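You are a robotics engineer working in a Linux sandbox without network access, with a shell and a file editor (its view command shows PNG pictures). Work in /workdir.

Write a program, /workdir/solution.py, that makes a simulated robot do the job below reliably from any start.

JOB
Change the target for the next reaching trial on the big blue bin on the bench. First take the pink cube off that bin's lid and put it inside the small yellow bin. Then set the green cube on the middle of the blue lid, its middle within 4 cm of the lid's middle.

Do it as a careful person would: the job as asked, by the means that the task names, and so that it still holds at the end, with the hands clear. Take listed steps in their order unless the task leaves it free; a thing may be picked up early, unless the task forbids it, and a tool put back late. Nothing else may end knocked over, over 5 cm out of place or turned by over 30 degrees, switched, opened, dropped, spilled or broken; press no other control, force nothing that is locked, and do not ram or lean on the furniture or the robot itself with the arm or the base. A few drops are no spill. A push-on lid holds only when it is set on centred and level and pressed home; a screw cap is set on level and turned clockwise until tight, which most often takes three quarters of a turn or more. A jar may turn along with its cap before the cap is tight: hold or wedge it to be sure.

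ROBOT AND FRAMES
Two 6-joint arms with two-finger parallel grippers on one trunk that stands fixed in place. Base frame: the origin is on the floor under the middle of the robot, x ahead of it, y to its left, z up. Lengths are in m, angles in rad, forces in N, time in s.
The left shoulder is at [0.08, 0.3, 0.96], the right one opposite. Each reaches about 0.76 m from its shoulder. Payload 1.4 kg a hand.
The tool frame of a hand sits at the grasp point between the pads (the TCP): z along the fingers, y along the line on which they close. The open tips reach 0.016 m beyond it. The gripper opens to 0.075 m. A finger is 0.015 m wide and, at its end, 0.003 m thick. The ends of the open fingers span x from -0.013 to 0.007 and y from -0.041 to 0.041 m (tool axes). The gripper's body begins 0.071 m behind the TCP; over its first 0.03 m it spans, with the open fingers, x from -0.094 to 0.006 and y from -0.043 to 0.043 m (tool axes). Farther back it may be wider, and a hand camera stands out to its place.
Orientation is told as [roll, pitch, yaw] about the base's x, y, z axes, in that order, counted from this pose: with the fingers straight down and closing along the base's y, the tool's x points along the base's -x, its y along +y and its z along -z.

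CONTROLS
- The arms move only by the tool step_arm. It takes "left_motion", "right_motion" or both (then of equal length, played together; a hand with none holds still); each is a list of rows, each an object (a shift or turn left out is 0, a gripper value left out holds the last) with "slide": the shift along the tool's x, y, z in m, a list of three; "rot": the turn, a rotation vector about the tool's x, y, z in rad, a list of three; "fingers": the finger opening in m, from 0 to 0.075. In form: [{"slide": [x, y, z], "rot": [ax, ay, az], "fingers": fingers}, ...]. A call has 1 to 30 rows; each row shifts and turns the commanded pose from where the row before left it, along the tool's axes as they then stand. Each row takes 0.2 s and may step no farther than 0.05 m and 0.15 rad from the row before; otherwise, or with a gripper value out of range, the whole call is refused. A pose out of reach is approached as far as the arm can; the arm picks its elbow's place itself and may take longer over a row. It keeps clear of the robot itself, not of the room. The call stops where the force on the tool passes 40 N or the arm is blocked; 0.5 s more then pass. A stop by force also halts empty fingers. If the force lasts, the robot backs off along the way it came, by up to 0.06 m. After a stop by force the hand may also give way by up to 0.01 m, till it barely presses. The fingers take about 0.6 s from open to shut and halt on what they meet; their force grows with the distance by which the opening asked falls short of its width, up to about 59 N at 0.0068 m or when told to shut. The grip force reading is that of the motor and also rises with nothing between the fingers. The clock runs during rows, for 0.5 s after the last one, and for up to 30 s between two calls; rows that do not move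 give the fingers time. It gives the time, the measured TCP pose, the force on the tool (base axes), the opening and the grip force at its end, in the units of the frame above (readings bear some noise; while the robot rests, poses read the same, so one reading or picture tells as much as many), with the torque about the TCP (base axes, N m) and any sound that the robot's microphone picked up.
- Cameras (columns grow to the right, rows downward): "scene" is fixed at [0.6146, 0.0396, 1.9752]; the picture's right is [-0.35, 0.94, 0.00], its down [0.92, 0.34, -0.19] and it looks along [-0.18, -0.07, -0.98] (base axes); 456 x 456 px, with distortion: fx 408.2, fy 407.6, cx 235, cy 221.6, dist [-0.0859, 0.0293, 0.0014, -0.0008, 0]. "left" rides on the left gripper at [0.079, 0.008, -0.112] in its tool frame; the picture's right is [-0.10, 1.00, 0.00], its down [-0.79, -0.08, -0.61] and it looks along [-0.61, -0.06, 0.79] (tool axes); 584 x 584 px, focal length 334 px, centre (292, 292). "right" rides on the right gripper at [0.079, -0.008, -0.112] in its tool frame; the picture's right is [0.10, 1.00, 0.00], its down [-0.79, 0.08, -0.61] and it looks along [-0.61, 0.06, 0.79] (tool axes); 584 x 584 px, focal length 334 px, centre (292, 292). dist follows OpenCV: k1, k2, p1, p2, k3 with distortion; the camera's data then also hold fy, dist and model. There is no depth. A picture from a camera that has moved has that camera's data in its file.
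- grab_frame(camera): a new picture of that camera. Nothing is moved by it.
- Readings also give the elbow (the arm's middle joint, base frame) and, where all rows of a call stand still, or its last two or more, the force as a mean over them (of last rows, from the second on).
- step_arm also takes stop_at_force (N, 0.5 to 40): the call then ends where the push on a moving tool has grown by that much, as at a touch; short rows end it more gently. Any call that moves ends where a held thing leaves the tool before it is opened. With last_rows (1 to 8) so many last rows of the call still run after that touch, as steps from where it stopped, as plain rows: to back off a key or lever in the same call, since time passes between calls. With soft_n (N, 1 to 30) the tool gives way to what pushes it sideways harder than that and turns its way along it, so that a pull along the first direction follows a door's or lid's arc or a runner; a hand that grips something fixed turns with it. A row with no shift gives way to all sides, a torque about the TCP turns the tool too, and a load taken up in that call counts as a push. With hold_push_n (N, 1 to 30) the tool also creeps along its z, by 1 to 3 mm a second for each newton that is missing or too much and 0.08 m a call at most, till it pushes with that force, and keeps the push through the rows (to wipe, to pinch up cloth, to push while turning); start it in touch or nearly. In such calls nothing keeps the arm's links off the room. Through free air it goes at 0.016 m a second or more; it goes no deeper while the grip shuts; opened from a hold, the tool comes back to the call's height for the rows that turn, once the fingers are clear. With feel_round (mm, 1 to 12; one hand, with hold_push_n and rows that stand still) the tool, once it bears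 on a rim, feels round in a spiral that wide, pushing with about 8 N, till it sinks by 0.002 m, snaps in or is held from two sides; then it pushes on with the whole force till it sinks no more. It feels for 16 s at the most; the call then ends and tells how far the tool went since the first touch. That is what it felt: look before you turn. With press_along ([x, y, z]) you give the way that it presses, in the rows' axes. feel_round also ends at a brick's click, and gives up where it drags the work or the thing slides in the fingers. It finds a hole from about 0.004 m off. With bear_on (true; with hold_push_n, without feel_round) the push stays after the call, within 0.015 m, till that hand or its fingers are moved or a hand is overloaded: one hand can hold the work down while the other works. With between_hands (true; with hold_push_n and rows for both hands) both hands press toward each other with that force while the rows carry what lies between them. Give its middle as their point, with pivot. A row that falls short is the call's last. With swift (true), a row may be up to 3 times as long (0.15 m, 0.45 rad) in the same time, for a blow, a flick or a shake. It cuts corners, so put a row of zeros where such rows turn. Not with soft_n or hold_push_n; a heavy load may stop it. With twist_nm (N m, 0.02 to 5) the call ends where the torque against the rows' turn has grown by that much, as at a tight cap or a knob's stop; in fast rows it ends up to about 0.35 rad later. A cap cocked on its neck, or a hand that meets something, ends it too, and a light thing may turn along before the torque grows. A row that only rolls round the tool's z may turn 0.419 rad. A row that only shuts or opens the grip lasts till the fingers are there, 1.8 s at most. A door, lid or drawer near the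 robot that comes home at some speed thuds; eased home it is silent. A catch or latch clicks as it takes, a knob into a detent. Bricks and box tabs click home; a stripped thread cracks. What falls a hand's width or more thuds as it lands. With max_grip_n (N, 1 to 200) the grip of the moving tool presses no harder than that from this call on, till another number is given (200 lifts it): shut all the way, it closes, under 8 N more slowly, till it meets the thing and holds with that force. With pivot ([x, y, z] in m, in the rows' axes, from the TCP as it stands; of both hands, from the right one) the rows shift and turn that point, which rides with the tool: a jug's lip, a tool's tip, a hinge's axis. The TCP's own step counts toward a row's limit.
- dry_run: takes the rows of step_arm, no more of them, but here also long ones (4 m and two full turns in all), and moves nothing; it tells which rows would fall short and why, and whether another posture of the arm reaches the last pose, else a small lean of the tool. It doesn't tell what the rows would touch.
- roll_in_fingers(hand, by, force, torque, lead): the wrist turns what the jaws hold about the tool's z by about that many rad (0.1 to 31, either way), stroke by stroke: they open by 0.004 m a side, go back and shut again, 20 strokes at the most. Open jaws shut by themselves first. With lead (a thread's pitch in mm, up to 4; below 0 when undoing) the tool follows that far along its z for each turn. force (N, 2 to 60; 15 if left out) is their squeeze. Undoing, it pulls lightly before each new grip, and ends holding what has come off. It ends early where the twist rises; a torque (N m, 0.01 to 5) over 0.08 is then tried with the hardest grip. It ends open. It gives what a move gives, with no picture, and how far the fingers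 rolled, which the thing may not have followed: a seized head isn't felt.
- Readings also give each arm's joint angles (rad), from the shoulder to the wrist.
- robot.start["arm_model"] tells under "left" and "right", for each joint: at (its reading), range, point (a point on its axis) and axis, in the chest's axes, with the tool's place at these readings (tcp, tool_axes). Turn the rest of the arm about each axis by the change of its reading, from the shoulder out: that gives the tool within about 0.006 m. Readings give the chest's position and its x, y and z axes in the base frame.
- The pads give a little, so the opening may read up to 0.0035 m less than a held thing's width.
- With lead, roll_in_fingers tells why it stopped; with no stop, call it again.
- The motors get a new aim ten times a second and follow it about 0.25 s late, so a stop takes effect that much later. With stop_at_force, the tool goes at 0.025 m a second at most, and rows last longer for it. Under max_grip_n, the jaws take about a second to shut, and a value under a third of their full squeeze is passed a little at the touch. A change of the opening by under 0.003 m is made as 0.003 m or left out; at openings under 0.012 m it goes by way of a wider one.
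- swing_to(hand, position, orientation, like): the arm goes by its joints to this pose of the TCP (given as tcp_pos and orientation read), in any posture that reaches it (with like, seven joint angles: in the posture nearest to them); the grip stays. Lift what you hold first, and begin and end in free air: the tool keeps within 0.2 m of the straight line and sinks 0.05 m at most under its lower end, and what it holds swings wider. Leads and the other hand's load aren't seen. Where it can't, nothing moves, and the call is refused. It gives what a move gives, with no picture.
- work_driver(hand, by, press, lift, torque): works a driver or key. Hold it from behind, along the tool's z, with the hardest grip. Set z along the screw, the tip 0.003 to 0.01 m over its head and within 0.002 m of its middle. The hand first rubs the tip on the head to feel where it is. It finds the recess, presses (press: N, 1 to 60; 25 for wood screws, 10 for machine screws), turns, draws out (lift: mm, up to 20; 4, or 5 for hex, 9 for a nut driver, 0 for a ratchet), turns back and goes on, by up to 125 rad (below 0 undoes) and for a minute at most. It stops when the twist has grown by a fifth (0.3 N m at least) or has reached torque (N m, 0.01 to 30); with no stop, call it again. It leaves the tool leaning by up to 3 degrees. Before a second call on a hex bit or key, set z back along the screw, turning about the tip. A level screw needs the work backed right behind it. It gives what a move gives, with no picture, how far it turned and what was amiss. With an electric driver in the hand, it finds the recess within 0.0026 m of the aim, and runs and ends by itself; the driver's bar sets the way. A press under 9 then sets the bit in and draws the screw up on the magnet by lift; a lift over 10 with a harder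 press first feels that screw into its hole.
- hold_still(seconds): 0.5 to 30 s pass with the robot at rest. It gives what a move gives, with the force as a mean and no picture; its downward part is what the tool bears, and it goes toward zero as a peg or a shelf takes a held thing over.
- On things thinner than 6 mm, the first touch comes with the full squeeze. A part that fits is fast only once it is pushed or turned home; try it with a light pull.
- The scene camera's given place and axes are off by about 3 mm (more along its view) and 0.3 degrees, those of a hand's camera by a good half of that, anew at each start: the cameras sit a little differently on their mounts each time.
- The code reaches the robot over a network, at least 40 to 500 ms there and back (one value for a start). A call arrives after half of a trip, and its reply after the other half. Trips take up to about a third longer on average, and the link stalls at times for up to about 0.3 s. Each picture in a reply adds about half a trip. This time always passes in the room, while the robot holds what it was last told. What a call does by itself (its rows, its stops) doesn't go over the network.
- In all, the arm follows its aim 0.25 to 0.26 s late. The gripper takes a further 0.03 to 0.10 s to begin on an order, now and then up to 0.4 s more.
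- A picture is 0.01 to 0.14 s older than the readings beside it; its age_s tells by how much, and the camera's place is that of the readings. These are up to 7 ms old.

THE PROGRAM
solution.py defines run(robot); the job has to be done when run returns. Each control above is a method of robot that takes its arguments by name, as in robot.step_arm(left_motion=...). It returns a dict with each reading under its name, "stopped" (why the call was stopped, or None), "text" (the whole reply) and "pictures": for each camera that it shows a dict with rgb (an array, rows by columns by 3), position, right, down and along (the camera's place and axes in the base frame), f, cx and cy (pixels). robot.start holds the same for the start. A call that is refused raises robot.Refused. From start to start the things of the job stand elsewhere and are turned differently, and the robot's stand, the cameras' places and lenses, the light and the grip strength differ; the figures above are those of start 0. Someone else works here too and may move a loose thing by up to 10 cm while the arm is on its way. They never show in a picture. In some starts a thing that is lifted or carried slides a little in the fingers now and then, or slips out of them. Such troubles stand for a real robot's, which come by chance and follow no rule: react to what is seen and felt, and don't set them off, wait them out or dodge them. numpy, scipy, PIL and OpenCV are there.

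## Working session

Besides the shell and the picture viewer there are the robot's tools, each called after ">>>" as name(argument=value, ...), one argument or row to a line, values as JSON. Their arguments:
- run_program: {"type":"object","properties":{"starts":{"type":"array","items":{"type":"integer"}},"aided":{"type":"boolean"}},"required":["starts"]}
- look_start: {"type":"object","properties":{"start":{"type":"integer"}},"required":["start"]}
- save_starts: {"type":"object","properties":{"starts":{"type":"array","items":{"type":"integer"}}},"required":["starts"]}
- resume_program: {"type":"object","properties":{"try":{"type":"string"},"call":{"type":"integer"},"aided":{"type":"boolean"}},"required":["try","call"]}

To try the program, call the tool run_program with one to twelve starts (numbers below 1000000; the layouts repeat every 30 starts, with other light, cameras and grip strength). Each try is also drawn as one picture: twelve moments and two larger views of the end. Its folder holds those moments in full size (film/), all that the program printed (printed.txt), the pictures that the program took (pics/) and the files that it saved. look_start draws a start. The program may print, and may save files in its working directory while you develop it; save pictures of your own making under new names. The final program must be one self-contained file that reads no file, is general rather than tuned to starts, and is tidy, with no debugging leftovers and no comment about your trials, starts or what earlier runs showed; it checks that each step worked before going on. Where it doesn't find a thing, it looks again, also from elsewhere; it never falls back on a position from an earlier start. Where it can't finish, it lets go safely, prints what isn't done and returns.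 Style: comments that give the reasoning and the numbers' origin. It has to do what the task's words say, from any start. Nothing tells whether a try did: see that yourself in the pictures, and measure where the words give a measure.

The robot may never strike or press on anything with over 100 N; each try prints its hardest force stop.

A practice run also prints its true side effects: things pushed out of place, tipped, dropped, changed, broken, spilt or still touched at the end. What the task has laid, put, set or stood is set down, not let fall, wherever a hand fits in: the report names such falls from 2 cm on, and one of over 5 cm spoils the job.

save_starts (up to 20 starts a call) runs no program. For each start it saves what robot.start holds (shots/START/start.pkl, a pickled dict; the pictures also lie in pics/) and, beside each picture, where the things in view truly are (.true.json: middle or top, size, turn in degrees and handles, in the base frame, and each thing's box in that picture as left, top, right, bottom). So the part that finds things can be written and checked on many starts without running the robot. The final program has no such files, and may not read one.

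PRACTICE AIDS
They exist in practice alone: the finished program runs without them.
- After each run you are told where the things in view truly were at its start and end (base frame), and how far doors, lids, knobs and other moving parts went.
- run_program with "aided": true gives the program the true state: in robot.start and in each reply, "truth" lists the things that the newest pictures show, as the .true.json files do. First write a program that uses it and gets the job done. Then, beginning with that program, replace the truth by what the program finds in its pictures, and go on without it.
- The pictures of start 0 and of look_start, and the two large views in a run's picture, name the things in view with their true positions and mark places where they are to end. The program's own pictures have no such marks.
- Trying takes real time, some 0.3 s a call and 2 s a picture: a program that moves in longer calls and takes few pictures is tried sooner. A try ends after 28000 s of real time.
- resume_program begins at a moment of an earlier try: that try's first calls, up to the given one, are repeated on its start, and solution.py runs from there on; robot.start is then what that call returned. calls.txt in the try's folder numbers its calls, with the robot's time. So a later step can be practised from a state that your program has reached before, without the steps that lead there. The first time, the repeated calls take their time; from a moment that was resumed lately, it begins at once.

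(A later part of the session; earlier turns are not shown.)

View /workdir/runs/040_start162157/film.png

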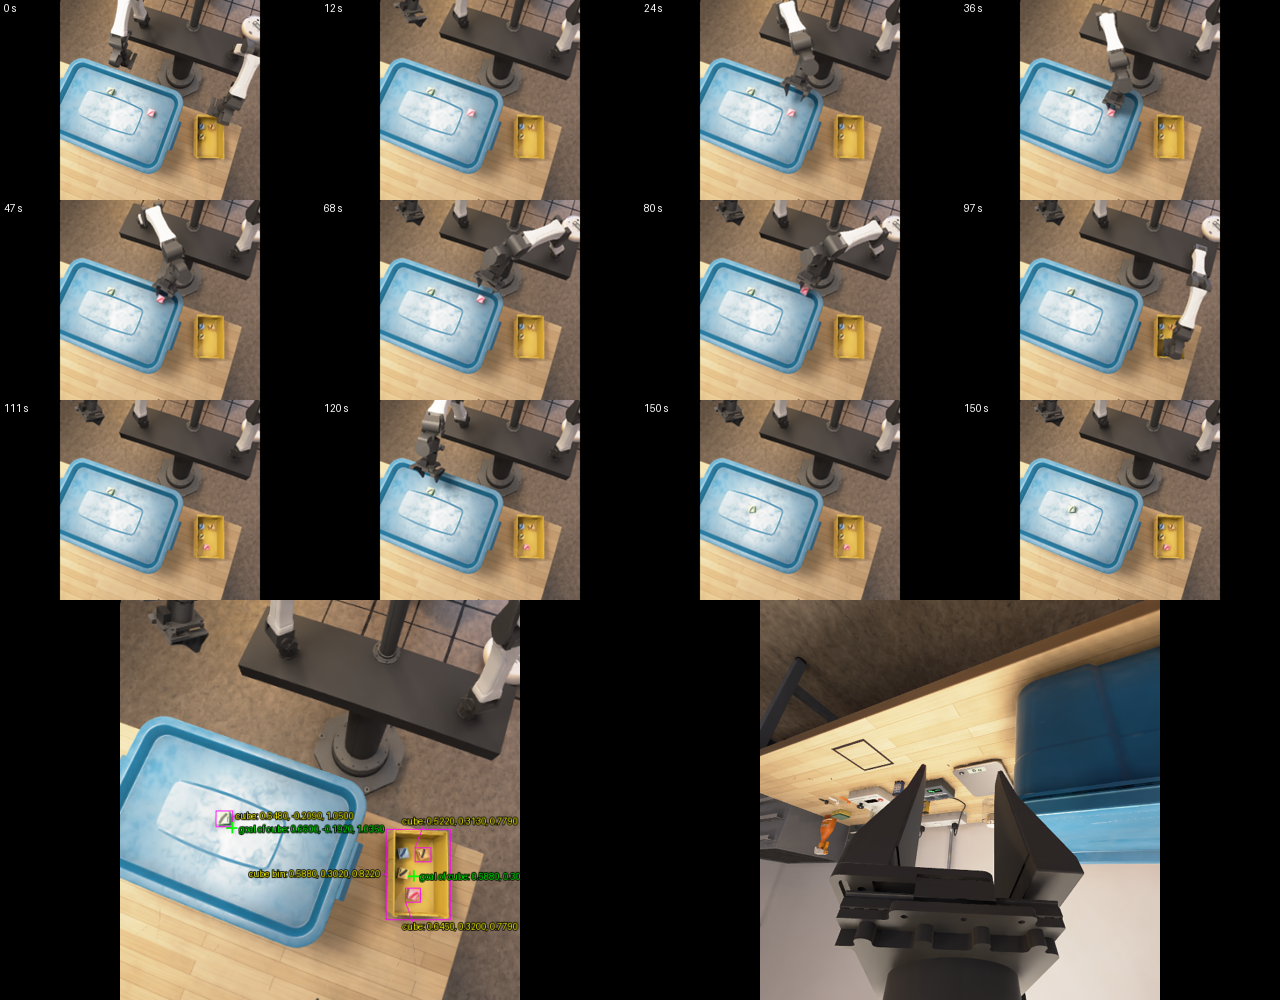

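>>> run_program(
  starts=[189604,909826,158970,212353,537620,877431,241848,693902,113873,797458,490224,433861],
)

```text
start 189604: the program ran to its end; ended at 100 s after 42 calls; force stops 0; side effects: none; picture: runs/041_start189604/film.png
truly, at the start (base frame, m): cube middle [0.5, 0.02, 1.054], turned 0.0 degrees; cube bin middle [0.485, 0.331, 0.822], turned 98.0 degrees; cube middle [0.47, -0.2, 1.054], turned 0.0 degrees; rover bin lid panel top [0.56, -0.142, 1.035], turned 0.0 degrees; cube middle [0.43, 0.293, 0.779], turned -162.0 degrees; cube middle [0.421, 0.352, 0.779], turned -151.0 degrees; cube middle [0.489, 0.301, 0.779], turned 176.0 degrees; rover bin lid middle [0.56, -0.15, 1.049], turned 0.0 degrees
truly, at the end (base frame, m): cube middle [0.543, 0.344, 0.779], turned 1.0 degrees; cube bin middle [0.485, 0.331, 0.822], turned 98.0 degrees; cube middle [0.559, -0.157, 1.05], turned 4.0 degrees; rover bin lid panel top [0.56, -0.142, 1.035], turned 0.0 degrees; cube middle [0.421, 0.352, 0.779], turned -151.0 degrees; cube middle [0.43, 0.293, 0.779], turned -162.0 degrees; rover bin lid middle [0.56, -0.15, 1.049], turned 0.0 degrees; cube middle [0.489, 0.301, 0.779], turned 176.0 degrees
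Done: the pink cube is in the yellow bin and the green one on the middle of the lid.

start 909826: the program ran to its end; ended at 166 s after 59 calls; force stops 0; side effects: none; picture: runs/041_start909826/film.png
truly, at the start (base frame, m): cube middle [0.6, -0.03, 1.054], turned 0.0 degrees; cube bin middle [0.604, 0.243, 0.822], turned 84.0 degrees; cube middle [0.57, -0.25, 1.054], turned 0.0 degrees; rover bin lid panel top [0.66, -0.192, 1.035], turned 0.0 degrees; cube middle [0.548, 0.279, 0.779], turned -165.0 degrees; cube middle [0.541, 0.22, 0.779], turned -176.0 degrees; cube middle [0.601, 0.213, 0.779], turned 162.0 degrees; rover bin middle [0.66, -0.2, 0.91], turned 0.0 degrees; rover bin lid middle [0.66, -0.2, 1.049], turned 0.0 degrees
truly, at the end (base frame, m): cube middle [0.667, 0.226, 0.779], turned -27.0 degrees; cube bin middle [0.604, 0.243, 0.822], turned 84.0 degrees; cube middle [0.658, -0.206, 1.05], turned 21.0 degrees; rover bin lid panel top [0.66, -0.192, 1.035], turned 0.0 degrees
Done: the pink cube is in the yellow bin and the green one on the middle of the lid.

start 158970: the program ran to its end; ended at 139 s after 61 calls; force stops 0; side effects: none; picture: runs/041_start158970/film.png
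truly, at the start (base frame, m): cube middle [0.55, -0.08, 1.054], turned 0.0 degrees; cube bin middle [0.543, 0.224, 0.822], turned 77.0 degrees; cube middle [0.52, -0.3, 1.054], turned 0.0 degrees; rover bin lid panel top [0.61, -0.242, 1.035], turned 0.0 degrees; cube middle [0.491, 0.266, 0.779], turned -172.0 degrees; cube middle [0.478, 0.208, 0.779], turned 177.0 degrees; cube middle [0.537, 0.195, 0.779], turned 155.0 degrees; rover bin lid middle [0.61, -0.25, 1.049], turned 0.0 degrees; rover bin middle [0.61, -0.25, 0.91], turned 0.0 degrees
truly, at the end (base frame, m): cube middle [0.604, 0.21, 0.779], turned 72.0 degrees; cube bin middle [0.543, 0.224, 0.822], turned 77.0 degrees; cube middle [0.609, -0.256, 1.05], turned 0.0 degrees; rover bin lid panel top [0.61, -0.242, 1.035], turned 0.0 degrees; rover bin lid middle [0.61, -0.25, 1.049], turned 0.0 degrees; rover bin middle [0.61, -0.25, 0.91], turned 0.0 degrees; cube middle [0.491, 0.266, 0.779], turned -172.0 degrees
Done: the pink cube is in the yellow bin and the green one on the middle of the lid.

start 212353: the program ran to its end; ended at 157 s after 55 calls; force stops 0; side effects: none; picture: runs/041_start212353/film.png
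truly, at the start (base frame, m): cube middle [0.6, -0.03, 1.054], turned 0.0 degrees; cube bin middle [0.592, 0.29, 0.822], turned 117.0 degrees; cube middle [0.57, -0.25, 1.054], turned 0.0 degrees; rover bin lid panel top [0.66, -0.192, 1.035], turned 0.0 degrees; cube middle [0.553, 0.236, 0.779], turned -143.0 degrees; cube middle [0.606, 0.263, 0.779], turned -165.0 degrees; rover bin middle [0.66, -0.2, 0.91], turned 0.0 degrees; rover bin lid middle [0.66, -0.2, 1.049], turned 0.0 degrees
truly, at the end (base frame, m): cube middle [0.647, 0.317, 0.779], turned 16.0 degrees; cube bin middle [0.592, 0.29, 0.822], turned 117.0 degrees; cube middle [0.651, -0.214, 1.05], turned 25.0 degrees; rover bin lid panel top [0.66, -0.192, 1.035], turned 0.0 degrees; cube middle [0.525, 0.289, 0.779], turned -132.0 degrees
Done: the pink cube is in the yellow bin and the green one on the middle of the lid.

start 537620: the program ran to its end; ended at 147 s after 61 calls; force stops 0; side effects: none; picture: runs/041_start537620/film.png
truly, at the start (base frame, m): cube middle [0.5, -0.03, 1.054], turned 0.0 degrees; cube bin middle [0.507, 0.304, 0.822], turned 98.0 degrees; cube middle [0.47, -0.25, 1.054], turned 0.0 degrees; rover bin lid panel top [0.56, -0.192, 1.035], turned 0.0 degrees; cube middle [0.444, 0.326, 0.779], turned -151.0 degrees; cube middle [0.452, 0.266, 0.779], turned -162.0 degrees; cube middle [0.511, 0.274, 0.779], turned 176.0 degrees; rover bin lid middle [0.56, -0.2, 1.049], turned 0.0 degrees; rover bin middle [0.56, -0.2, 0.91], turned 0.0 degrees
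truly, at the end (base frame, m): cube middle [0.569, 0.313, 0.779], turned 86.0 degrees; cube bin middle [0.507, 0.304, 0.822], turned 98.0 degrees; cube middle [0.559, -0.208, 1.05], turned 9.0 degrees; rover bin lid panel top [0.56, -0.192, 1.035], turned 0.0 degrees; rover bin lid middle [0.56, -0.2, 1.049], turned 0.0 degrees; cube middle [0.444, 0.326, 0.779], turned -151.0 degrees; cube middle [0.452, 0.266, 0.779], turned -162.0 degrees; rover bin middle [0.56, -0.2, 0.91], turned 0.0 degrees; cube middle [0.511, 0.274, 0.779], turned 176.0 degrees
Done: the pink cube is in the yellow bin and the green one on the middle of the lid.

start 877431: the program ran to its end; ended at 103 s after 40 calls; force stops 0; side effects: none; picture: runs/041_start877431/film.png
truly, at the start (base frame, m): cube middle [0.55, 0.02, 1.054], turned 0.0 degrees; cube bin middle [0.552, 0.284, 0.822], turned 84.0 degrees; cube middle [0.52, -0.2, 1.054], turned 0.0 degrees; rover bin lid panel top [0.61, -0.142, 1.035], turned 0.0 degrees; cube middle [0.489, 0.26, 0.779], turned -176.0 degrees; cube middle [0.495, 0.32, 0.779], turned -165.0 degrees; cube middle [0.549, 0.254, 0.779], turned 162.0 degrees
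truly, at the end (base frame, m): cube middle [0.597, 0.263, 0.779], turned -27.0 degrees; cube bin middle [0.552, 0.28, 0.822], turned 83.0 degrees; cube middle [0.603, -0.159, 1.05], turned 16.0 degrees; rover bin lid panel top [0.61, -0.142, 1.035], turned 0.0 degrees; cube middle [0.497, 0.318, 0.779], turned -166.0 degrees
Done: the pink cube is in the yellow bin and the green one on the middle of the lid.

start 241848: the program ran to its end; ended at 150 s after 62 calls; force stops 0; side effects: none; picture: runs/041_start241848/film.png
truly, at the start (base frame, m): cube middle [0.55, -0.08, 1.054], turned 0.0 degrees; cube bin middle [0.537, 0.251, 0.822], turned 102.0 degrees; cube middle [0.52, -0.3, 1.054], turned 0.0 degrees; rover bin lid panel top [0.61, -0.242, 1.035], turned 0.0 degrees; cube middle [0.472, 0.268, 0.779], turned -147.0 degrees; cube middle [0.484, 0.209, 0.779], turned -158.0 degrees; cube middle [0.543, 0.222, 0.779], turned 180.0 degrees; rover bin lid middle [0.61, -0.25, 1.049], turned 0.0 degrees; rover bin middle [0.61, -0.25, 0.91], turned 0.0 degrees
truly, at the end (base frame, m): cube middle [0.599, 0.266, 0.779], turned 94.0 degrees; cube bin middle [0.537, 0.251, 0.822], turned 102.0 degrees; cube middle [0.606, -0.251, 1.05], turned -4.0 degrees; rover bin lid panel top [0.61, -0.242, 1.035], turned 0.0 degrees; rover bin lid middle [0.61, -0.25, 1.049], turned 0.0 degrees; cube middle [0.472, 0.268, 0.779], turned -147.0 degrees; rover bin middle [0.61, -0.25, 0.91], turned 0.0 degrees
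Done: the pink cube is in the yellow bin and the green one on the middle of the lid.

start 693902: the program ran to its end; ended at 141 s after 63 calls; force stops 0; side effects: none; picture: runs/041_start693902/film.png
truly, at the start (base frame, m): cube middle [0.5, -0.08, 1.054], turned 0.0 degrees; cube bin middle [0.481, 0.26, 0.822], turned 113.0 degrees; cube middle [0.47, -0.3, 1.054], turned 0.0 degrees; rover bin lid panel top [0.56, -0.242, 1.035], turned 0.0 degrees; cube middle [0.414, 0.264, 0.779], turned -136.0 degrees; cube middle [0.438, 0.209, 0.779], turned -147.0 degrees; cube middle [0.493, 0.232, 0.779], turned -169.0 degrees; rover bin lid middle [0.56, -0.25, 1.049], turned 0.0 degrees; rover bin middle [0.56, -0.25, 0.91], turned 0.0 degrees
truly, at the end (base frame, m): cube middle [0.536, 0.286, 0.779], turned 121.0 degrees; cube bin middle [0.481, 0.26, 0.822], turned 113.0 degrees; cube middle [0.555, -0.253, 1.05], turned 9.0 degrees; rover bin lid panel top [0.56, -0.242, 1.035], turned 0.0 degrees; rover bin lid middle [0.56, -0.25, 1.049], turned 0.0 degrees; rover bin middle [0.56, -0.25, 0.91], turned 0.0 degrees; cube middle [0.414, 0.264, 0.779], turned -136.0 degrees; cube middle [0.438, 0.209, 0.779], turned -147.0 degrees
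Done: the pink cube is in the yellow bin and the green one on the middle of the lid.

start 113873: the program ran to its end; ended at 150 s after 65 calls; force stops 0; side effects: none; picture: runs/041_start113873/film.png
truly, at the start (base frame, m): cube middle [0.5, -0.03, 1.054], turned 0.0 degrees; cube bin middle [0.488, 0.245, 0.822], turned 89.0 degrees; cube middle [0.47, -0.25, 1.054], turned 0.0 degrees; rover bin lid panel top [0.56, -0.192, 1.035], turned 0.0 degrees; cube middle [0.428, 0.276, 0.779], turned -160.0 degrees; cube middle [0.428, 0.216, 0.779], turned -171.0 degrees; cube middle [0.488, 0.215, 0.779], turned 167.0 degrees; rover bin lid middle [0.56, -0.2, 1.049], turned 0.0 degrees; rover bin middle [0.56, -0.2, 0.91], turned 0.0 degrees
truly, at the end (base frame, m): cube middle [0.536, 0.244, 0.779], turned 93.0 degrees; cube bin middle [0.488, 0.245, 0.822], turned 89.0 degrees; cube middle [0.556, -0.21, 1.05], turned 16.0 degrees; rover bin lid panel top [0.56, -0.192, 1.035], turned 0.0 degrees; rover bin lid middle [0.56, -0.2, 1.049], turned 0.0 degrees; cube middle [0.428, 0.276, 0.779], turned -160.0 degrees; rover bin middle [0.56, -0.2, 0.91], turned 0.0 degrees; cube middle [0.428, 0.216, 0.779], turned -171.0 degrees
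Done: the pink cube is in the yellow bin and the green one on the middle of the lid.

start 797458: the program ran to its end; ended at 160 s after 66 calls; force stops 0; side effects: none; picture: runs/041_start797458/film.png
truly, at the start (base frame, m): cube middle [0.55, -0.03, 1.054], turned 0.0 degrees; cube bin middle [0.528, 0.276, 0.822], turned 117.0 degrees; cube middle [0.52, -0.25, 1.054], turned 0.0 degrees; rover bin lid panel top [0.61, -0.192, 1.035], turned 0.0 degrees; cube middle [0.461, 0.275, 0.779], turned -132.0 degrees; cube middle [0.488, 0.222, 0.779], turned -143.0 degrees; cube middle [0.542, 0.249, 0.779], turned -165.0 degrees
truly, at the end (base frame, m): cube middle [0.583, 0.302, 0.779], turned 116.0 degrees; cube bin middle [0.528, 0.276, 0.822], turned 117.0 degrees; cube middle [0.602, -0.201, 1.05], turned 3.0 degrees; rover bin lid panel top [0.61, -0.192, 1.035], turned 0.0 degrees; cube middle [0.461, 0.275, 0.779], turned -132.0 degrees; rover bin lid middle [0.61, -0.2, 1.049], turned 0.0 degrees
Done: the pink cube is in the yellow bin and the green one on the middle of the lid.

start 490224: the program ran to its end; ended at 176 s after 63 calls; force stops 0; side effects: none; picture: runs/041_start490224/film.png
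truly, at the start (base frame, m): cube middle [0.55, -0.03, 1.054], turned 0.0 degrees; cube bin middle [0.525, 0.341, 0.822], turned 125.0 degrees; cube middle [0.52, -0.25, 1.054], turned 0.0 degrees; rover bin lid panel top [0.61, -0.192, 1.035], turned 0.0 degrees; cube middle [0.459, 0.332, 0.779], turned -124.0 degrees; cube middle [0.493, 0.282, 0.779], turned -135.0 degrees; cube middle [0.542, 0.316, 0.779], turned -157.0 degrees
truly, at the end (base frame, m): cube middle [0.576, 0.375, 0.779], turned 124.0 degrees; cube bin middle [0.525, 0.341, 0.822], turned 125.0 degrees; cube middle [0.607, -0.202, 1.05], turned 9.0 degrees; rover bin lid panel top [0.61, -0.192, 1.035], turned 0.0 degrees; cube middle [0.459, 0.332, 0.779], turned -124.0 degrees; rover bin lid middle [0.61, -0.2, 1.049], turned 0.0 degrees; cube middle [0.493, 0.282, 0.779], turned -135.0 degrees
Done: the pink cube is in the yellow bin and the green one on the middle of the lid.

start 433861: the program ran to its end; ended at 161 s after 60 calls; force stops 0; side effects: none; picture: runs/041_start433861/film.png
truly, at the start (base frame, m): cube middle [0.6, -0.03, 1.054], turned 0.0 degrees; cube bin middle [0.597, 0.317, 0.822], turned 113.0 degrees; cube middle [0.57, -0.25, 1.054], turned 0.0 degrees; rover bin lid panel top [0.66, -0.192, 1.035], turned 0.0 degrees; cube middle [0.53, 0.321, 0.779], turned -136.0 degrees; cube middle [0.554, 0.266, 0.779], turned -147.0 degrees; cube middle [0.609, 0.289, 0.779], turned -169.0 degrees; rover bin middle [0.66, -0.2, 0.91], turned 0.0 degrees; rover bin lid middle [0.66, -0.2, 1.049], turned 0.0 degrees
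truly, at the end (base frame, m): cube middle [0.65, 0.34, 0.779], turned 10.0 degrees; cube bin middle [0.597, 0.317, 0.822], turned 113.0 degrees; cube middle [0.649, -0.21, 1.05], turned 24.0 degrees; rover bin lid panel top [0.66, -0.192, 1.035], turned 0.0 degrees; cube middle [0.53, 0.321, 0.779], turned -136.0 degrees
Done: the pink cube is in the yellow bin and the green one on the middle of the lid.
```

View /workdir/runs/041_start877431/film.png

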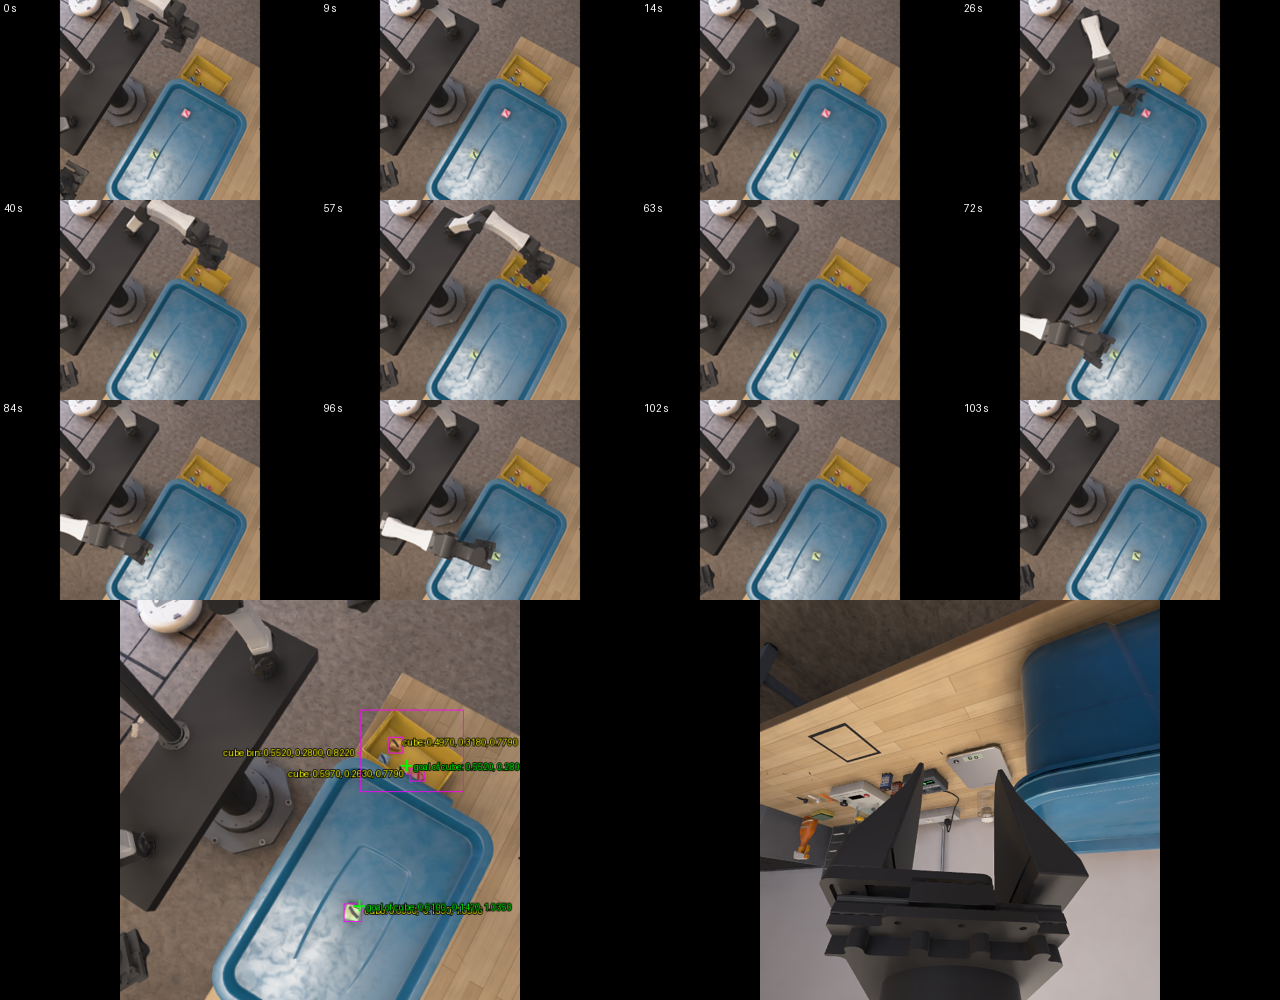

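```bash
cd /workdir && ls runs/041_start877431 runs/041_start877431/pics && cut -c1-220 runs/041_start877431/calls.txt | head -60
```

```text
runs/041_start877431:
calls.txt
film
film.png
pics
printed.txt
solution.py

runs/041_start877431/pics:
000_left.json
000_left.png
000_right.json
000_right.png
000_scene.json
000_scene.png
004_scene.json
004_scene.png
009_left.json
009_left.png
013_left.json
013_left.png
020_left.json
020_left.png
022_left.json
022_left.png
025_left.json
025_left.png
032_scene.json
032_scene.png
036_right.json
036_right.png
038_right.json
038_right.png
045_right.json
045_right.png
048_right.json
048_right.png
055_scene.json
055_scene.png
1 5.2 s step_arm
2 9.0 s step_arm
3 9.2 s grab_frame
4 14.3 s step_arm
5 20.8 s step_arm
6 21.0 s grab_frame
7 23.9 s step_arm
8 25.9 s step_arm
9 26.1 s grab_frame
10 28.9 s step_arm
11 32.6 s step_arm
12 35.1 s step_arm
13 40.1 s step_arm
14 40.3 s grab_frame
15 44.9 s step_arm
16 45.1 s grab_frame
17 49.7 s step_arm
18 49.9 s grab_frame
19 51.9 s step_arm
20 53.5 s step_arm
21 57.4 s step_arm
22 63.4 s step_arm
23 63.6 s grab_frame
24 67.0 s step_arm
25 72.2 s step_arm
26 72.4 s grab_frame
27 75.0 s step_arm
28 75.2 s grab_frame
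29 77.9 s step_arm
30 81.6 s step_arm
31 84.1 s step_arm
32 87.1 s step_arm
33 87.3 s grab_frame
34 89.9 s step_arm
35 90.1 s grab_frame
36 92.4 s step_arm
37 93.9 s step_arm
38 96.2 s step_arm
39 102.5 s step_arm
40 102.7 s grab_frame
```

>>> run_program(
  starts=[931557,794615,274992,758632,28151,72014,474661,176355,919730,226079,770273,938651],
)

```text
start 931557: the program ran to its end; ended at 147 s after 58 calls; force stops 0; side effects: none; picture: runs/042_start931557/film.png
truly, at the start (base frame, m): cube middle [0.6, -0.03, 1.054], turned 0.0 degrees; cube bin middle [0.601, 0.285, 0.822], turned 110.0 degrees; cube middle [0.57, -0.25, 1.054], turned 0.0 degrees; rover bin lid panel top [0.66, -0.192, 1.035], turned 0.0 degrees; cube middle [0.555, 0.237, 0.779], turned -150.0 degrees; cube middle [0.611, 0.257, 0.779], turned -172.0 degrees; rover bin middle [0.66, -0.2, 0.91], turned 0.0 degrees; rover bin lid middle [0.66, -0.2, 1.049], turned 0.0 degrees
truly, at the end (base frame, m): cube middle [0.661, 0.306, 0.779], turned 6.0 degrees; cube bin middle [0.601, 0.285, 0.822], turned 110.0 degrees; cube middle [0.656, -0.204, 1.05], turned 26.0 degrees; rover bin lid panel top [0.66, -0.192, 1.035], turned 0.0 degrees
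Done: the pink cube is in the yellow bin and the green one on the middle of the lid.

start 794615: the program ran to its end; ended at 160 s after 66 calls; force stops 0; side effects: none; picture: runs/042_start794615/film.png
truly, at the start (base frame, m): cube middle [0.55, -0.03, 1.054], turned 0.0 degrees; cube bin middle [0.531, 0.312, 0.822], turned 101.0 degrees; cube middle [0.52, -0.25, 1.054], turned 0.0 degrees; rover bin lid panel top [0.61, -0.192, 1.035], turned 0.0 degrees; cube middle [0.466, 0.33, 0.779], turned -148.0 degrees; cube middle [0.478, 0.271, 0.779], turned -159.0 degrees; cube middle [0.537, 0.283, 0.779], turned 179.0 degrees
truly, at the end (base frame, m): cube middle [0.595, 0.322, 0.779], turned 92.0 degrees; cube bin middle [0.531, 0.312, 0.822], turned 101.0 degrees; cube middle [0.61, -0.208, 1.05], turned 20.0 degrees; rover bin lid panel top [0.61, -0.192, 1.035], turned 0.0 degrees; cube middle [0.466, 0.33, 0.779], turned -148.0 degrees; rover bin lid middle [0.61, -0.2, 1.049], turned 0.0 degrees
Done: the pink cube is in the yellow bin and the green one on the middle of the lid.

start 274992: the program ran to its end; ended at 106 s after 43 calls; force stops 0; side effects: none; picture: runs/042_start274992/film.png
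truly, at the start (base frame, m): cube middle [0.55, 0.02, 1.054], turned 0.0 degrees; cube bin middle [0.533, 0.367, 0.822], turned 95.0 degrees; cube middle [0.52, -0.2, 1.054], turned 0.0 degrees; rover bin lid panel top [0.61, -0.142, 1.035], turned 0.0 degrees; cube middle [0.476, 0.331, 0.779], turned -165.0 degrees; cube middle [0.47, 0.391, 0.779], turned -154.0 degrees; cube middle [0.536, 0.337, 0.779], turned 173.0 degrees
truly, at the end (base frame, m): cube middle [0.59, 0.378, 0.779], turned -3.0 degrees; cube bin middle [0.533, 0.367, 0.822], turned 95.0 degrees; cube middle [0.604, -0.15, 1.05], turned 9.0 degrees; rover bin lid panel top [0.61, -0.142, 1.035], turned 0.0 degrees; cube middle [0.47, 0.391, 0.779], turned -154.0 degrees; cube middle [0.476, 0.331, 0.779], turned -165.0 degrees; cube middle [0.536, 0.337, 0.779], turned 173.0 degrees
Done: the pink cube is in the yellow bin and the green one on the middle of the lid.

start 758632: the program ran to its end; ended at 144 s after 64 calls; force stops 0; side effects: none; picture: runs/042_start758632/film.png
truly, at the start (base frame, m): cube middle [0.5, -0.03, 1.054], turned 0.0 degrees; cube bin middle [0.512, 0.243, 0.822], turned 95.0 degrees; cube middle [0.47, -0.25, 1.054], turned 0.0 degrees; rover bin lid panel top [0.56, -0.192, 1.035], turned 0.0 degrees; cube middle [0.449, 0.267, 0.779], turned -154.0 degrees; cube middle [0.455, 0.207, 0.779], turned -165.0 degrees; cube middle [0.515, 0.213, 0.779], turned 173.0 degrees; rover bin lid middle [0.56, -0.2, 1.049], turned 0.0 degrees; rover bin middle [0.56, -0.2, 0.91], turned 0.0 degrees
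truly, at the end (base frame, m): cube middle [0.575, 0.248, 0.779], turned 87.0 degrees; cube bin middle [0.512, 0.243, 0.822], turned 95.0 degrees; cube middle [0.556, -0.205, 1.05], turned 3.0 degrees; rover bin lid panel top [0.56, -0.192, 1.035], turned 0.0 degrees; rover bin lid middle [0.56, -0.2, 1.049], turned 0.0 degrees; cube middle [0.449, 0.267, 0.779], turned -154.0 degrees; rover bin middle [0.56, -0.2, 0.91], turned 0.0 degrees
Done: the pink cube is in the yellow bin and the green one on the middle of the lid.

start 28151: the program ran to its end; ended at 104 s after 46 calls; force stops 0; side effects: none; picture: runs/042_start28151/film.png
truly, at the start (base frame, m): cube middle [0.55, 0.02, 1.054], turned 0.0 degrees; cube bin middle [0.546, 0.287, 0.822], turned 73.0 degrees; cube middle [0.52, -0.2, 1.054], turned 0.0 degrees; rover bin lid panel top [0.61, -0.142, 1.035], turned 0.0 degrees; cube middle [0.48, 0.275, 0.779], turned 173.0 degrees; cube middle [0.497, 0.333, 0.779], turned -176.0 degrees; cube middle [0.537, 0.258, 0.779], turned 151.0 degrees
truly, at the end (base frame, m): cube middle [0.604, 0.268, 0.779], turned -26.0 degrees; cube bin middle [0.546, 0.287, 0.822], turned 73.0 degrees; cube middle [0.607, -0.156, 1.05], turned 15.0 degrees; rover bin lid panel top [0.61, -0.142, 1.035], turned 0.0 degrees; cube middle [0.497, 0.333, 0.779], turned -176.0 degrees; cube middle [0.48, 0.275, 0.779], turned 173.0 degrees
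Done: the pink cube is in the yellow bin and the green one on the middle of the lid.

start 72014: the program ran to its end; ended at 148 s after 57 calls; force stops 0; side effects: none; picture: runs/042_start72014/film.png
truly, at the start (base frame, m): cube middle [0.6, -0.03, 1.054], turned 0.0 degrees; cube bin middle [0.591, 0.294, 0.822], turned 88.0 degrees; cube middle [0.57, -0.25, 1.054], turned 0.0 degrees; rover bin lid panel top [0.66, -0.192, 1.035], turned 0.0 degrees; cube middle [0.532, 0.326, 0.779], turned -161.0 degrees; cube middle [0.53, 0.266, 0.779], turned -172.0 degrees; cube middle [0.59, 0.264, 0.779], turned 166.0 degrees; rover bin middle [0.66, -0.2, 0.91], turned 0.0 degrees; rover bin lid middle [0.66, -0.2, 1.049], turned 0.0 degrees
truly, at the end (base frame, m): cube middle [0.648, 0.296, 0.779], turned -14.0 degrees; cube bin middle [0.591, 0.294, 0.822], turned 88.0 degrees; cube middle [0.668, -0.203, 1.05], turned 18.0 degrees; rover bin lid panel top [0.66, -0.192, 1.035], turned 0.0 degrees; cube middle [0.532, 0.326, 0.779], turned -161.0 degrees
Done: the pink cube is in the yellow bin and the green one on the middle of the lid.

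start 474661: the program ran to its end; ended at 160 s after 58 calls; force stops 0; side effects: none; picture: runs/042_start474661/film.png
truly, at the start (base frame, m): cube middle [0.6, -0.03, 1.054], turned 0.0 degrees; cube bin middle [0.597, 0.317, 0.822], turned 113.0 degrees; cube middle [0.57, -0.25, 1.054], turned 0.0 degrees; rover bin lid panel top [0.66, -0.192, 1.035], turned 0.0 degrees; cube middle [0.554, 0.266, 0.779], turned -147.0 degrees; cube middle [0.609, 0.289, 0.779], turned -169.0 degrees; rover bin middle [0.66, -0.2, 0.91], turned 0.0 degrees; rover bin lid middle [0.66, -0.2, 1.049], turned 0.0 degrees
truly, at the end (base frame, m): cube middle [0.654, 0.34, 0.779], turned 12.0 degrees; cube bin middle [0.597, 0.317, 0.822], turned 113.0 degrees; cube middle [0.657, -0.207, 1.05], turned 24.0 degrees; rover bin lid panel top [0.66, -0.192, 1.035], turned 0.0 degrees; cube middle [0.53, 0.321, 0.779], turned -136.0 degrees
Done: the pink cube is in the yellow bin and the green one on the middle of the lid.

start 176355: the program ran to its end; ended at 138 s after 61 calls; force stops 0; side effects: none; picture: runs/042_start176355/film.png
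truly, at the start (base frame, m): cube middle [0.55, -0.03, 1.054], turned 0.0 degrees; cube bin middle [0.564, 0.209, 0.822], turned 92.0 degrees; cube middle [0.52, -0.25, 1.054], turned 0.0 degrees; rover bin lid panel top [0.61, -0.192, 1.035], turned 0.0 degrees; cube middle [0.503, 0.237, 0.779], turned -157.0 degrees; cube middle [0.505, 0.177, 0.779], turned -168.0 degrees; cube middle [0.565, 0.179, 0.779], turned 170.0 degrees
truly, at the end (base frame, m): cube middle [0.624, 0.211, 0.779], turned 85.0 degrees; cube bin middle [0.564, 0.209, 0.822], turned 92.0 degrees; cube middle [0.608, -0.205, 1.05], turned 14.0 degrees; rover bin lid panel top [0.61, -0.192, 1.035], turned 0.0 degrees; rover bin lid middle [0.61, -0.2, 1.049], turned 0.0 degrees
Done: the pink cube is in the yellow bin and the green one on the middle of the lid.

start 919730: the program ran to its end; ended at 101 s after 44 calls; force stops 0; side effects: none; picture: runs/042_start919730/film.png
truly, at the start (base frame, m): cube middle [0.5, -0.03, 1.054], turned 0.0 degrees; cube bin middle [0.507, 0.304, 0.822], turned 98.0 degrees; cube middle [0.47, -0.25, 1.054], turned 0.0 degrees; rover bin lid panel top [0.56, -0.192, 1.035], turned 0.0 degrees; cube middle [0.444, 0.326, 0.779], turned -151.0 degrees; cube middle [0.452, 0.266, 0.779], turned -162.0 degrees; cube middle [0.511, 0.274, 0.779], turned 176.0 degrees; rover bin lid middle [0.56, -0.2, 1.049], turned 0.0 degrees; rover bin middle [0.56, -0.2, 0.91], turned 0.0 degrees
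truly, at the end (base frame, m): cube middle [0.564, 0.315, 0.779], turned -5.0 degrees; cube bin middle [0.507, 0.304, 0.822], turned 98.0 degrees; cube middle [0.551, -0.199, 1.05], turned 20.0 degrees; rover bin lid panel top [0.56, -0.192, 1.035], turned 0.0 degrees; rover bin lid middle [0.56, -0.2, 1.049], turned 0.0 degrees; cube middle [0.444, 0.326, 0.779], turned -151.0 degrees; cube middle [0.452, 0.266, 0.779], turned -162.0 degrees; rover bin middle [0.56, -0.2, 0.91], turned 0.0 degrees; cube middle [0.511, 0.274, 0.779], turned 176.0 degrees
Done: the pink cube is in the yellow bin and the green one on the middle of the lid.

start 226079: the program ran to its end; ended at 96 s after 42 calls; force stops 0; side effects: none; picture: runs/042_start226079/film.png
truly, at the start (base frame, m): cube middle [0.55, 0.02, 1.054], turned 0.0 degrees; cube bin middle [0.538, 0.342, 0.822], turned 87.0 degrees; cube middle [0.52, -0.2, 1.054], turned 0.0 degrees; rover bin lid panel top [0.61, -0.142, 1.035], turned 0.0 degrees; cube middle [0.477, 0.315, 0.779], turned -173.0 degrees; cube middle [0.479, 0.375, 0.779], turned -162.0 degrees; cube middle [0.537, 0.312, 0.779], turned 165.0 degrees
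truly, at the end (base frame, m): cube middle [0.599, 0.348, 0.779], turned -12.0 degrees; cube bin middle [0.538, 0.342, 0.822], turned 87.0 degrees; cube middle [0.603, -0.15, 1.05], turned 18.0 degrees; rover bin lid panel top [0.61, -0.142, 1.035], turned 0.0 degrees; cube middle [0.479, 0.375, 0.779], turned -162.0 degrees; cube middle [0.477, 0.315, 0.779], turned -173.0 degrees; cube middle [0.537, 0.312, 0.779], turned 165.0 degrees
Done: the pink cube is in the yellow bin and the green one on the middle of the lid.

start 770273: the program ran to its end; ended at 172 s after 66 calls; force stops 0; side effects: none; picture: runs/042_start770273/film.png
truly, at the start (base frame, m): cube middle [0.5, -0.03, 1.054], turned 0.0 degrees; cube bin middle [0.488, 0.245, 0.822], turned 89.0 degrees; cube middle [0.47, -0.25, 1.054], turned 0.0 degrees; rover bin lid panel top [0.56, -0.192, 1.035], turned 0.0 degrees; cube middle [0.428, 0.276, 0.779], turned -160.0 degrees; cube middle [0.428, 0.216, 0.779], turned -171.0 degrees; cube middle [0.488, 0.215, 0.779], turned 167.0 degrees; rover bin lid middle [0.56, -0.2, 1.049], turned 0.0 degrees; rover bin middle [0.56, -0.2, 0.91], turned 0.0 degrees
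truly, at the end (base frame, m): cube middle [0.553, 0.243, 0.779], turned 90.0 degrees; cube bin middle [0.488, 0.245, 0.822], turned 89.0 degrees; cube middle [0.562, -0.207, 1.05], turned 21.0 degrees; rover bin lid panel top [0.56, -0.192, 1.035], turned 0.0 degrees; rover bin lid middle [0.56, -0.2, 1.049], turned 0.0 degrees; cube middle [0.428, 0.276, 0.779], turned -160.0 degrees; rover bin middle [0.56, -0.2, 0.91], turned 0.0 degrees; cube middle [0.428, 0.216, 0.779], turned -171.0 degrees
Done: the pink cube is in the yellow bin and the green one on the middle of the lid.

start 938651: the program ran to its end; ended at 127 s after 49 calls; force stops 0; side effects: none; picture: runs/042_start938651/film.png
truly, at the start (base frame, m): cube middle [0.55, 0.02, 1.054], turned 0.0 degrees; cube bin middle [0.546, 0.287, 0.822], turned 73.0 degrees; cube middle [0.52, -0.2, 1.054], turned 0.0 degrees; rover bin lid panel top [0.61, -0.142, 1.035], turned 0.0 degrees; cube middle [0.48, 0.275, 0.779], turned 173.0 degrees; cube middle [0.497, 0.333, 0.779], turned -176.0 degrees; cube middle [0.537, 0.258, 0.779], turned 151.0 degrees
truly, at the end (base frame, m): cube middle [0.601, 0.27, 0.779], turned -26.0 degrees; cube bin middle [0.546, 0.287, 0.822], turned 73.0 degrees; cube middle [0.612, -0.153, 1.05], turned 24.0 degrees; rover bin lid panel top [0.61, -0.142, 1.035], turned 0.0 degrees; cube middle [0.497, 0.333, 0.779], turned -176.0 degrees; cube middle [0.48, 0.275, 0.779], turned 173.0 degrees
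Done: the pink cube is in the yellow bin and the green one on the middle of the lid.
```

```bash
cd /workdir && python -c "
from PIL import Image
ims=[Image.open(f'runs/041_start877431/pics/{n}_left.png').convert('RGB') for n in ('020','022','025')]
W=sum(i.width for i in ims)
o=Image.new('RGB',(W,ims[0].height))
x=0
for i in ims:
    o.paste(i,(x,0));x+=i.width
o.save('/tmp/a.png')
"; cat runs/041_start877431/printed.txt; for r in runs/04[0-2]_*; do wc -l < $r/printed.txt; done | sort | uniq -c; grep -n "^def \|^class \|^    def " solution.py | sed -n 1,200p
```

```text
Done: the pink cube is in the yellow bin and the green one on the middle of the lid.
     36 1
37:def turn(vector):
41:def rotvec(R):
45:def wrap(angle, period=2 * np.pi):
49:def tool_axes(heading, dip):
57:def heading_dip(R):
62:class Thing:
67:    def to_base(self, points):
70:    def to_local(self, points):
74:def block_distance(p, low, high):
80:def corner_distance(a, b):
85:def beyond_lid_edge(local):
90:def lid_distance(lid, points):
104:def box_distance(box, points):
116:def hand_balls(opening):
133:class Kinematics:
136:    def __init__(self, start, side):
155:    def solve(self, p, R):
177:    def slack(self, p, R):
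186:def lid_ring(inset, z):
198:def block(low, high):
202:def blue_bin_parts():
209:def yellow_bin_parts():
214:    def piece(xs, ys, zs):
231:class View:
234:    def __init__(self, picture):
244:    def project(self, points):
255:    def flat(self, pixels):
260:    def on_level(self, pixels, z):
265:    def correct(self, tcp, twist, shift):
269:    def cover(self, parts, grow=0):
278:    def contrast(self, a, b):
283:    def outline(self, mask, skip=0):
293:def dilate(mask, pixels):
298:def blobs(mask, least):
306:def pixels_of(mask):
310:def filled(mask):
316:def outline_error(directions, parts, pos, axes):
332:def robust_fit(errors, guess, spread, scales=(20, 6, 2), weight=1.0):
347:def agreement(errors, pixels=2.5):
352:def blue_mask(view, least):
358:def yellow_mask(view):
366:def outer_outline(view, mask):
372:def fit_thing(view, mask, directions, parts, z):
379:    def errors(x):
390:def find_lid(view):
402:def find_box(view, lid):
412:def cube_score(view, colour):
421:def spot_cube(view, colour, region, z):
446:def cube_mask(view, seed):
459:    def distance(samples):
469:def hand_parts(opening):
480:def cube_patches(view, colour, region=1, level=0.0, least=0.0):
490:def place_by_size(view, mask):
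496:def cube_outline(view, mask):
498:    def rise(directions):
505:def fit_held_cube(view, mask, tcp, axes, offset, dip):
509:    def errors(x):
518:def upper_border(view):
533:    def inside(area, below):
539:def lid_outline(view, lid):
546:def fit_lid(views):
552:    def errors(x):
565:def box_outline(view, mask):
572:def box_contents(view, box):
589:class Target:
598:def fit_hand_view(view, tcp, targets):
607:    def things(x):
610:    def errors(x):
633:class Setback(Exception):
638:class World:
645:    def distance(self, points, but=None):
661:    def floor_under(self, point):
671:class Load:
678:def axes_of(pose):
682:def stride(step):
687:def shortfall(value, wanted, scale):
692:class Arm:
695:    def __init__(self, robot, side, world):
706:    def note(self, reply):
712:    def true_axes(self):
715:    def where(self):
718:    def as_read(self, pose):
721:    def slack(self, pose):
724:    def room(self, pose, opening, but=None, offset=None, gap=0.0):
736:    def strain(self, pose, opening, but=None, offset=None):
745:    def sees(self, pose, cube):
750:    def send(self, rows, **options):
765:    def play(self, corners, step, trim):
789:    def follow(self, corners, step=0.02, trim=0.0):
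804:    def settle(self, pose):
811:    def lower(self, pose):
818:    def travel(self, goal):
850:    def set_fingers(self, opening, **options):
853:    def look(self):
866:    def cover(self, view, parts, grow=0):
869:    def measure_load(self, view):
889:    def plausible(self, twist, shift):
893:    def learn(self, twist, shift):
897:def holds_cube(opening):
912:class Plan:
921:def grid(*values):
927:def best_plan(arm, colour, middles, offsets, headings, dips, cost, opening):
949:def plan_grip(arm, colour, cube, dip, heading=None, openings=(WIDE, NARROW)):
968:def plan_place(arm, load, spots, heading=None):
990:def plan_relay(colour, giver, giver_dip, taker, taker_dip, spots):
1018:class Job:
1021:    def __init__(self, robot):
1031:    def park(self, but=None):
1037:    def read_scene(self, picture):
1048:    def survey(self):
1060:    def look_around(self, lookouts=LOOKOUTS):
1070:    def look_into_box(self, arm):
1082:    def spot(self, colour):
1102:    def search(self, colour):
1109:    def locate(self, colour):
1118:    def sight_lid(self, arm, view, cube=None):
1131:    def fit_cube(self, arm, view, colour, mask, guess, doubt):
1143:    def sight_cube(self, arm, view, colour):
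1153:    def search_cube(self, arm, view, colour):
1173:    def sight_box(self, arm, view, search=True):
1198:    def in_box(self, point):
1201:    def is_home(self, colour):
1207:    def free(self, colour, points, costs):
1214:    def home_spots(self, colour):
1224:    def spots_near(self, colour, middle):
1229:    def choose(self, colour):
1253:    def pick(self, arm, colour, plan):
1279:    def close_in(self, arm, colour, plan):
1297:    def let_go(self, arm, plan):
1302:    def measure_box(self, arm):
1307:    def place(self, arm, spots, heading=None):
1339:    def carry(self, colour):
1350:    def put_back(self):
1357:    def step(self):
1374:    def attend(self, action):
1390:def run(robot):
```

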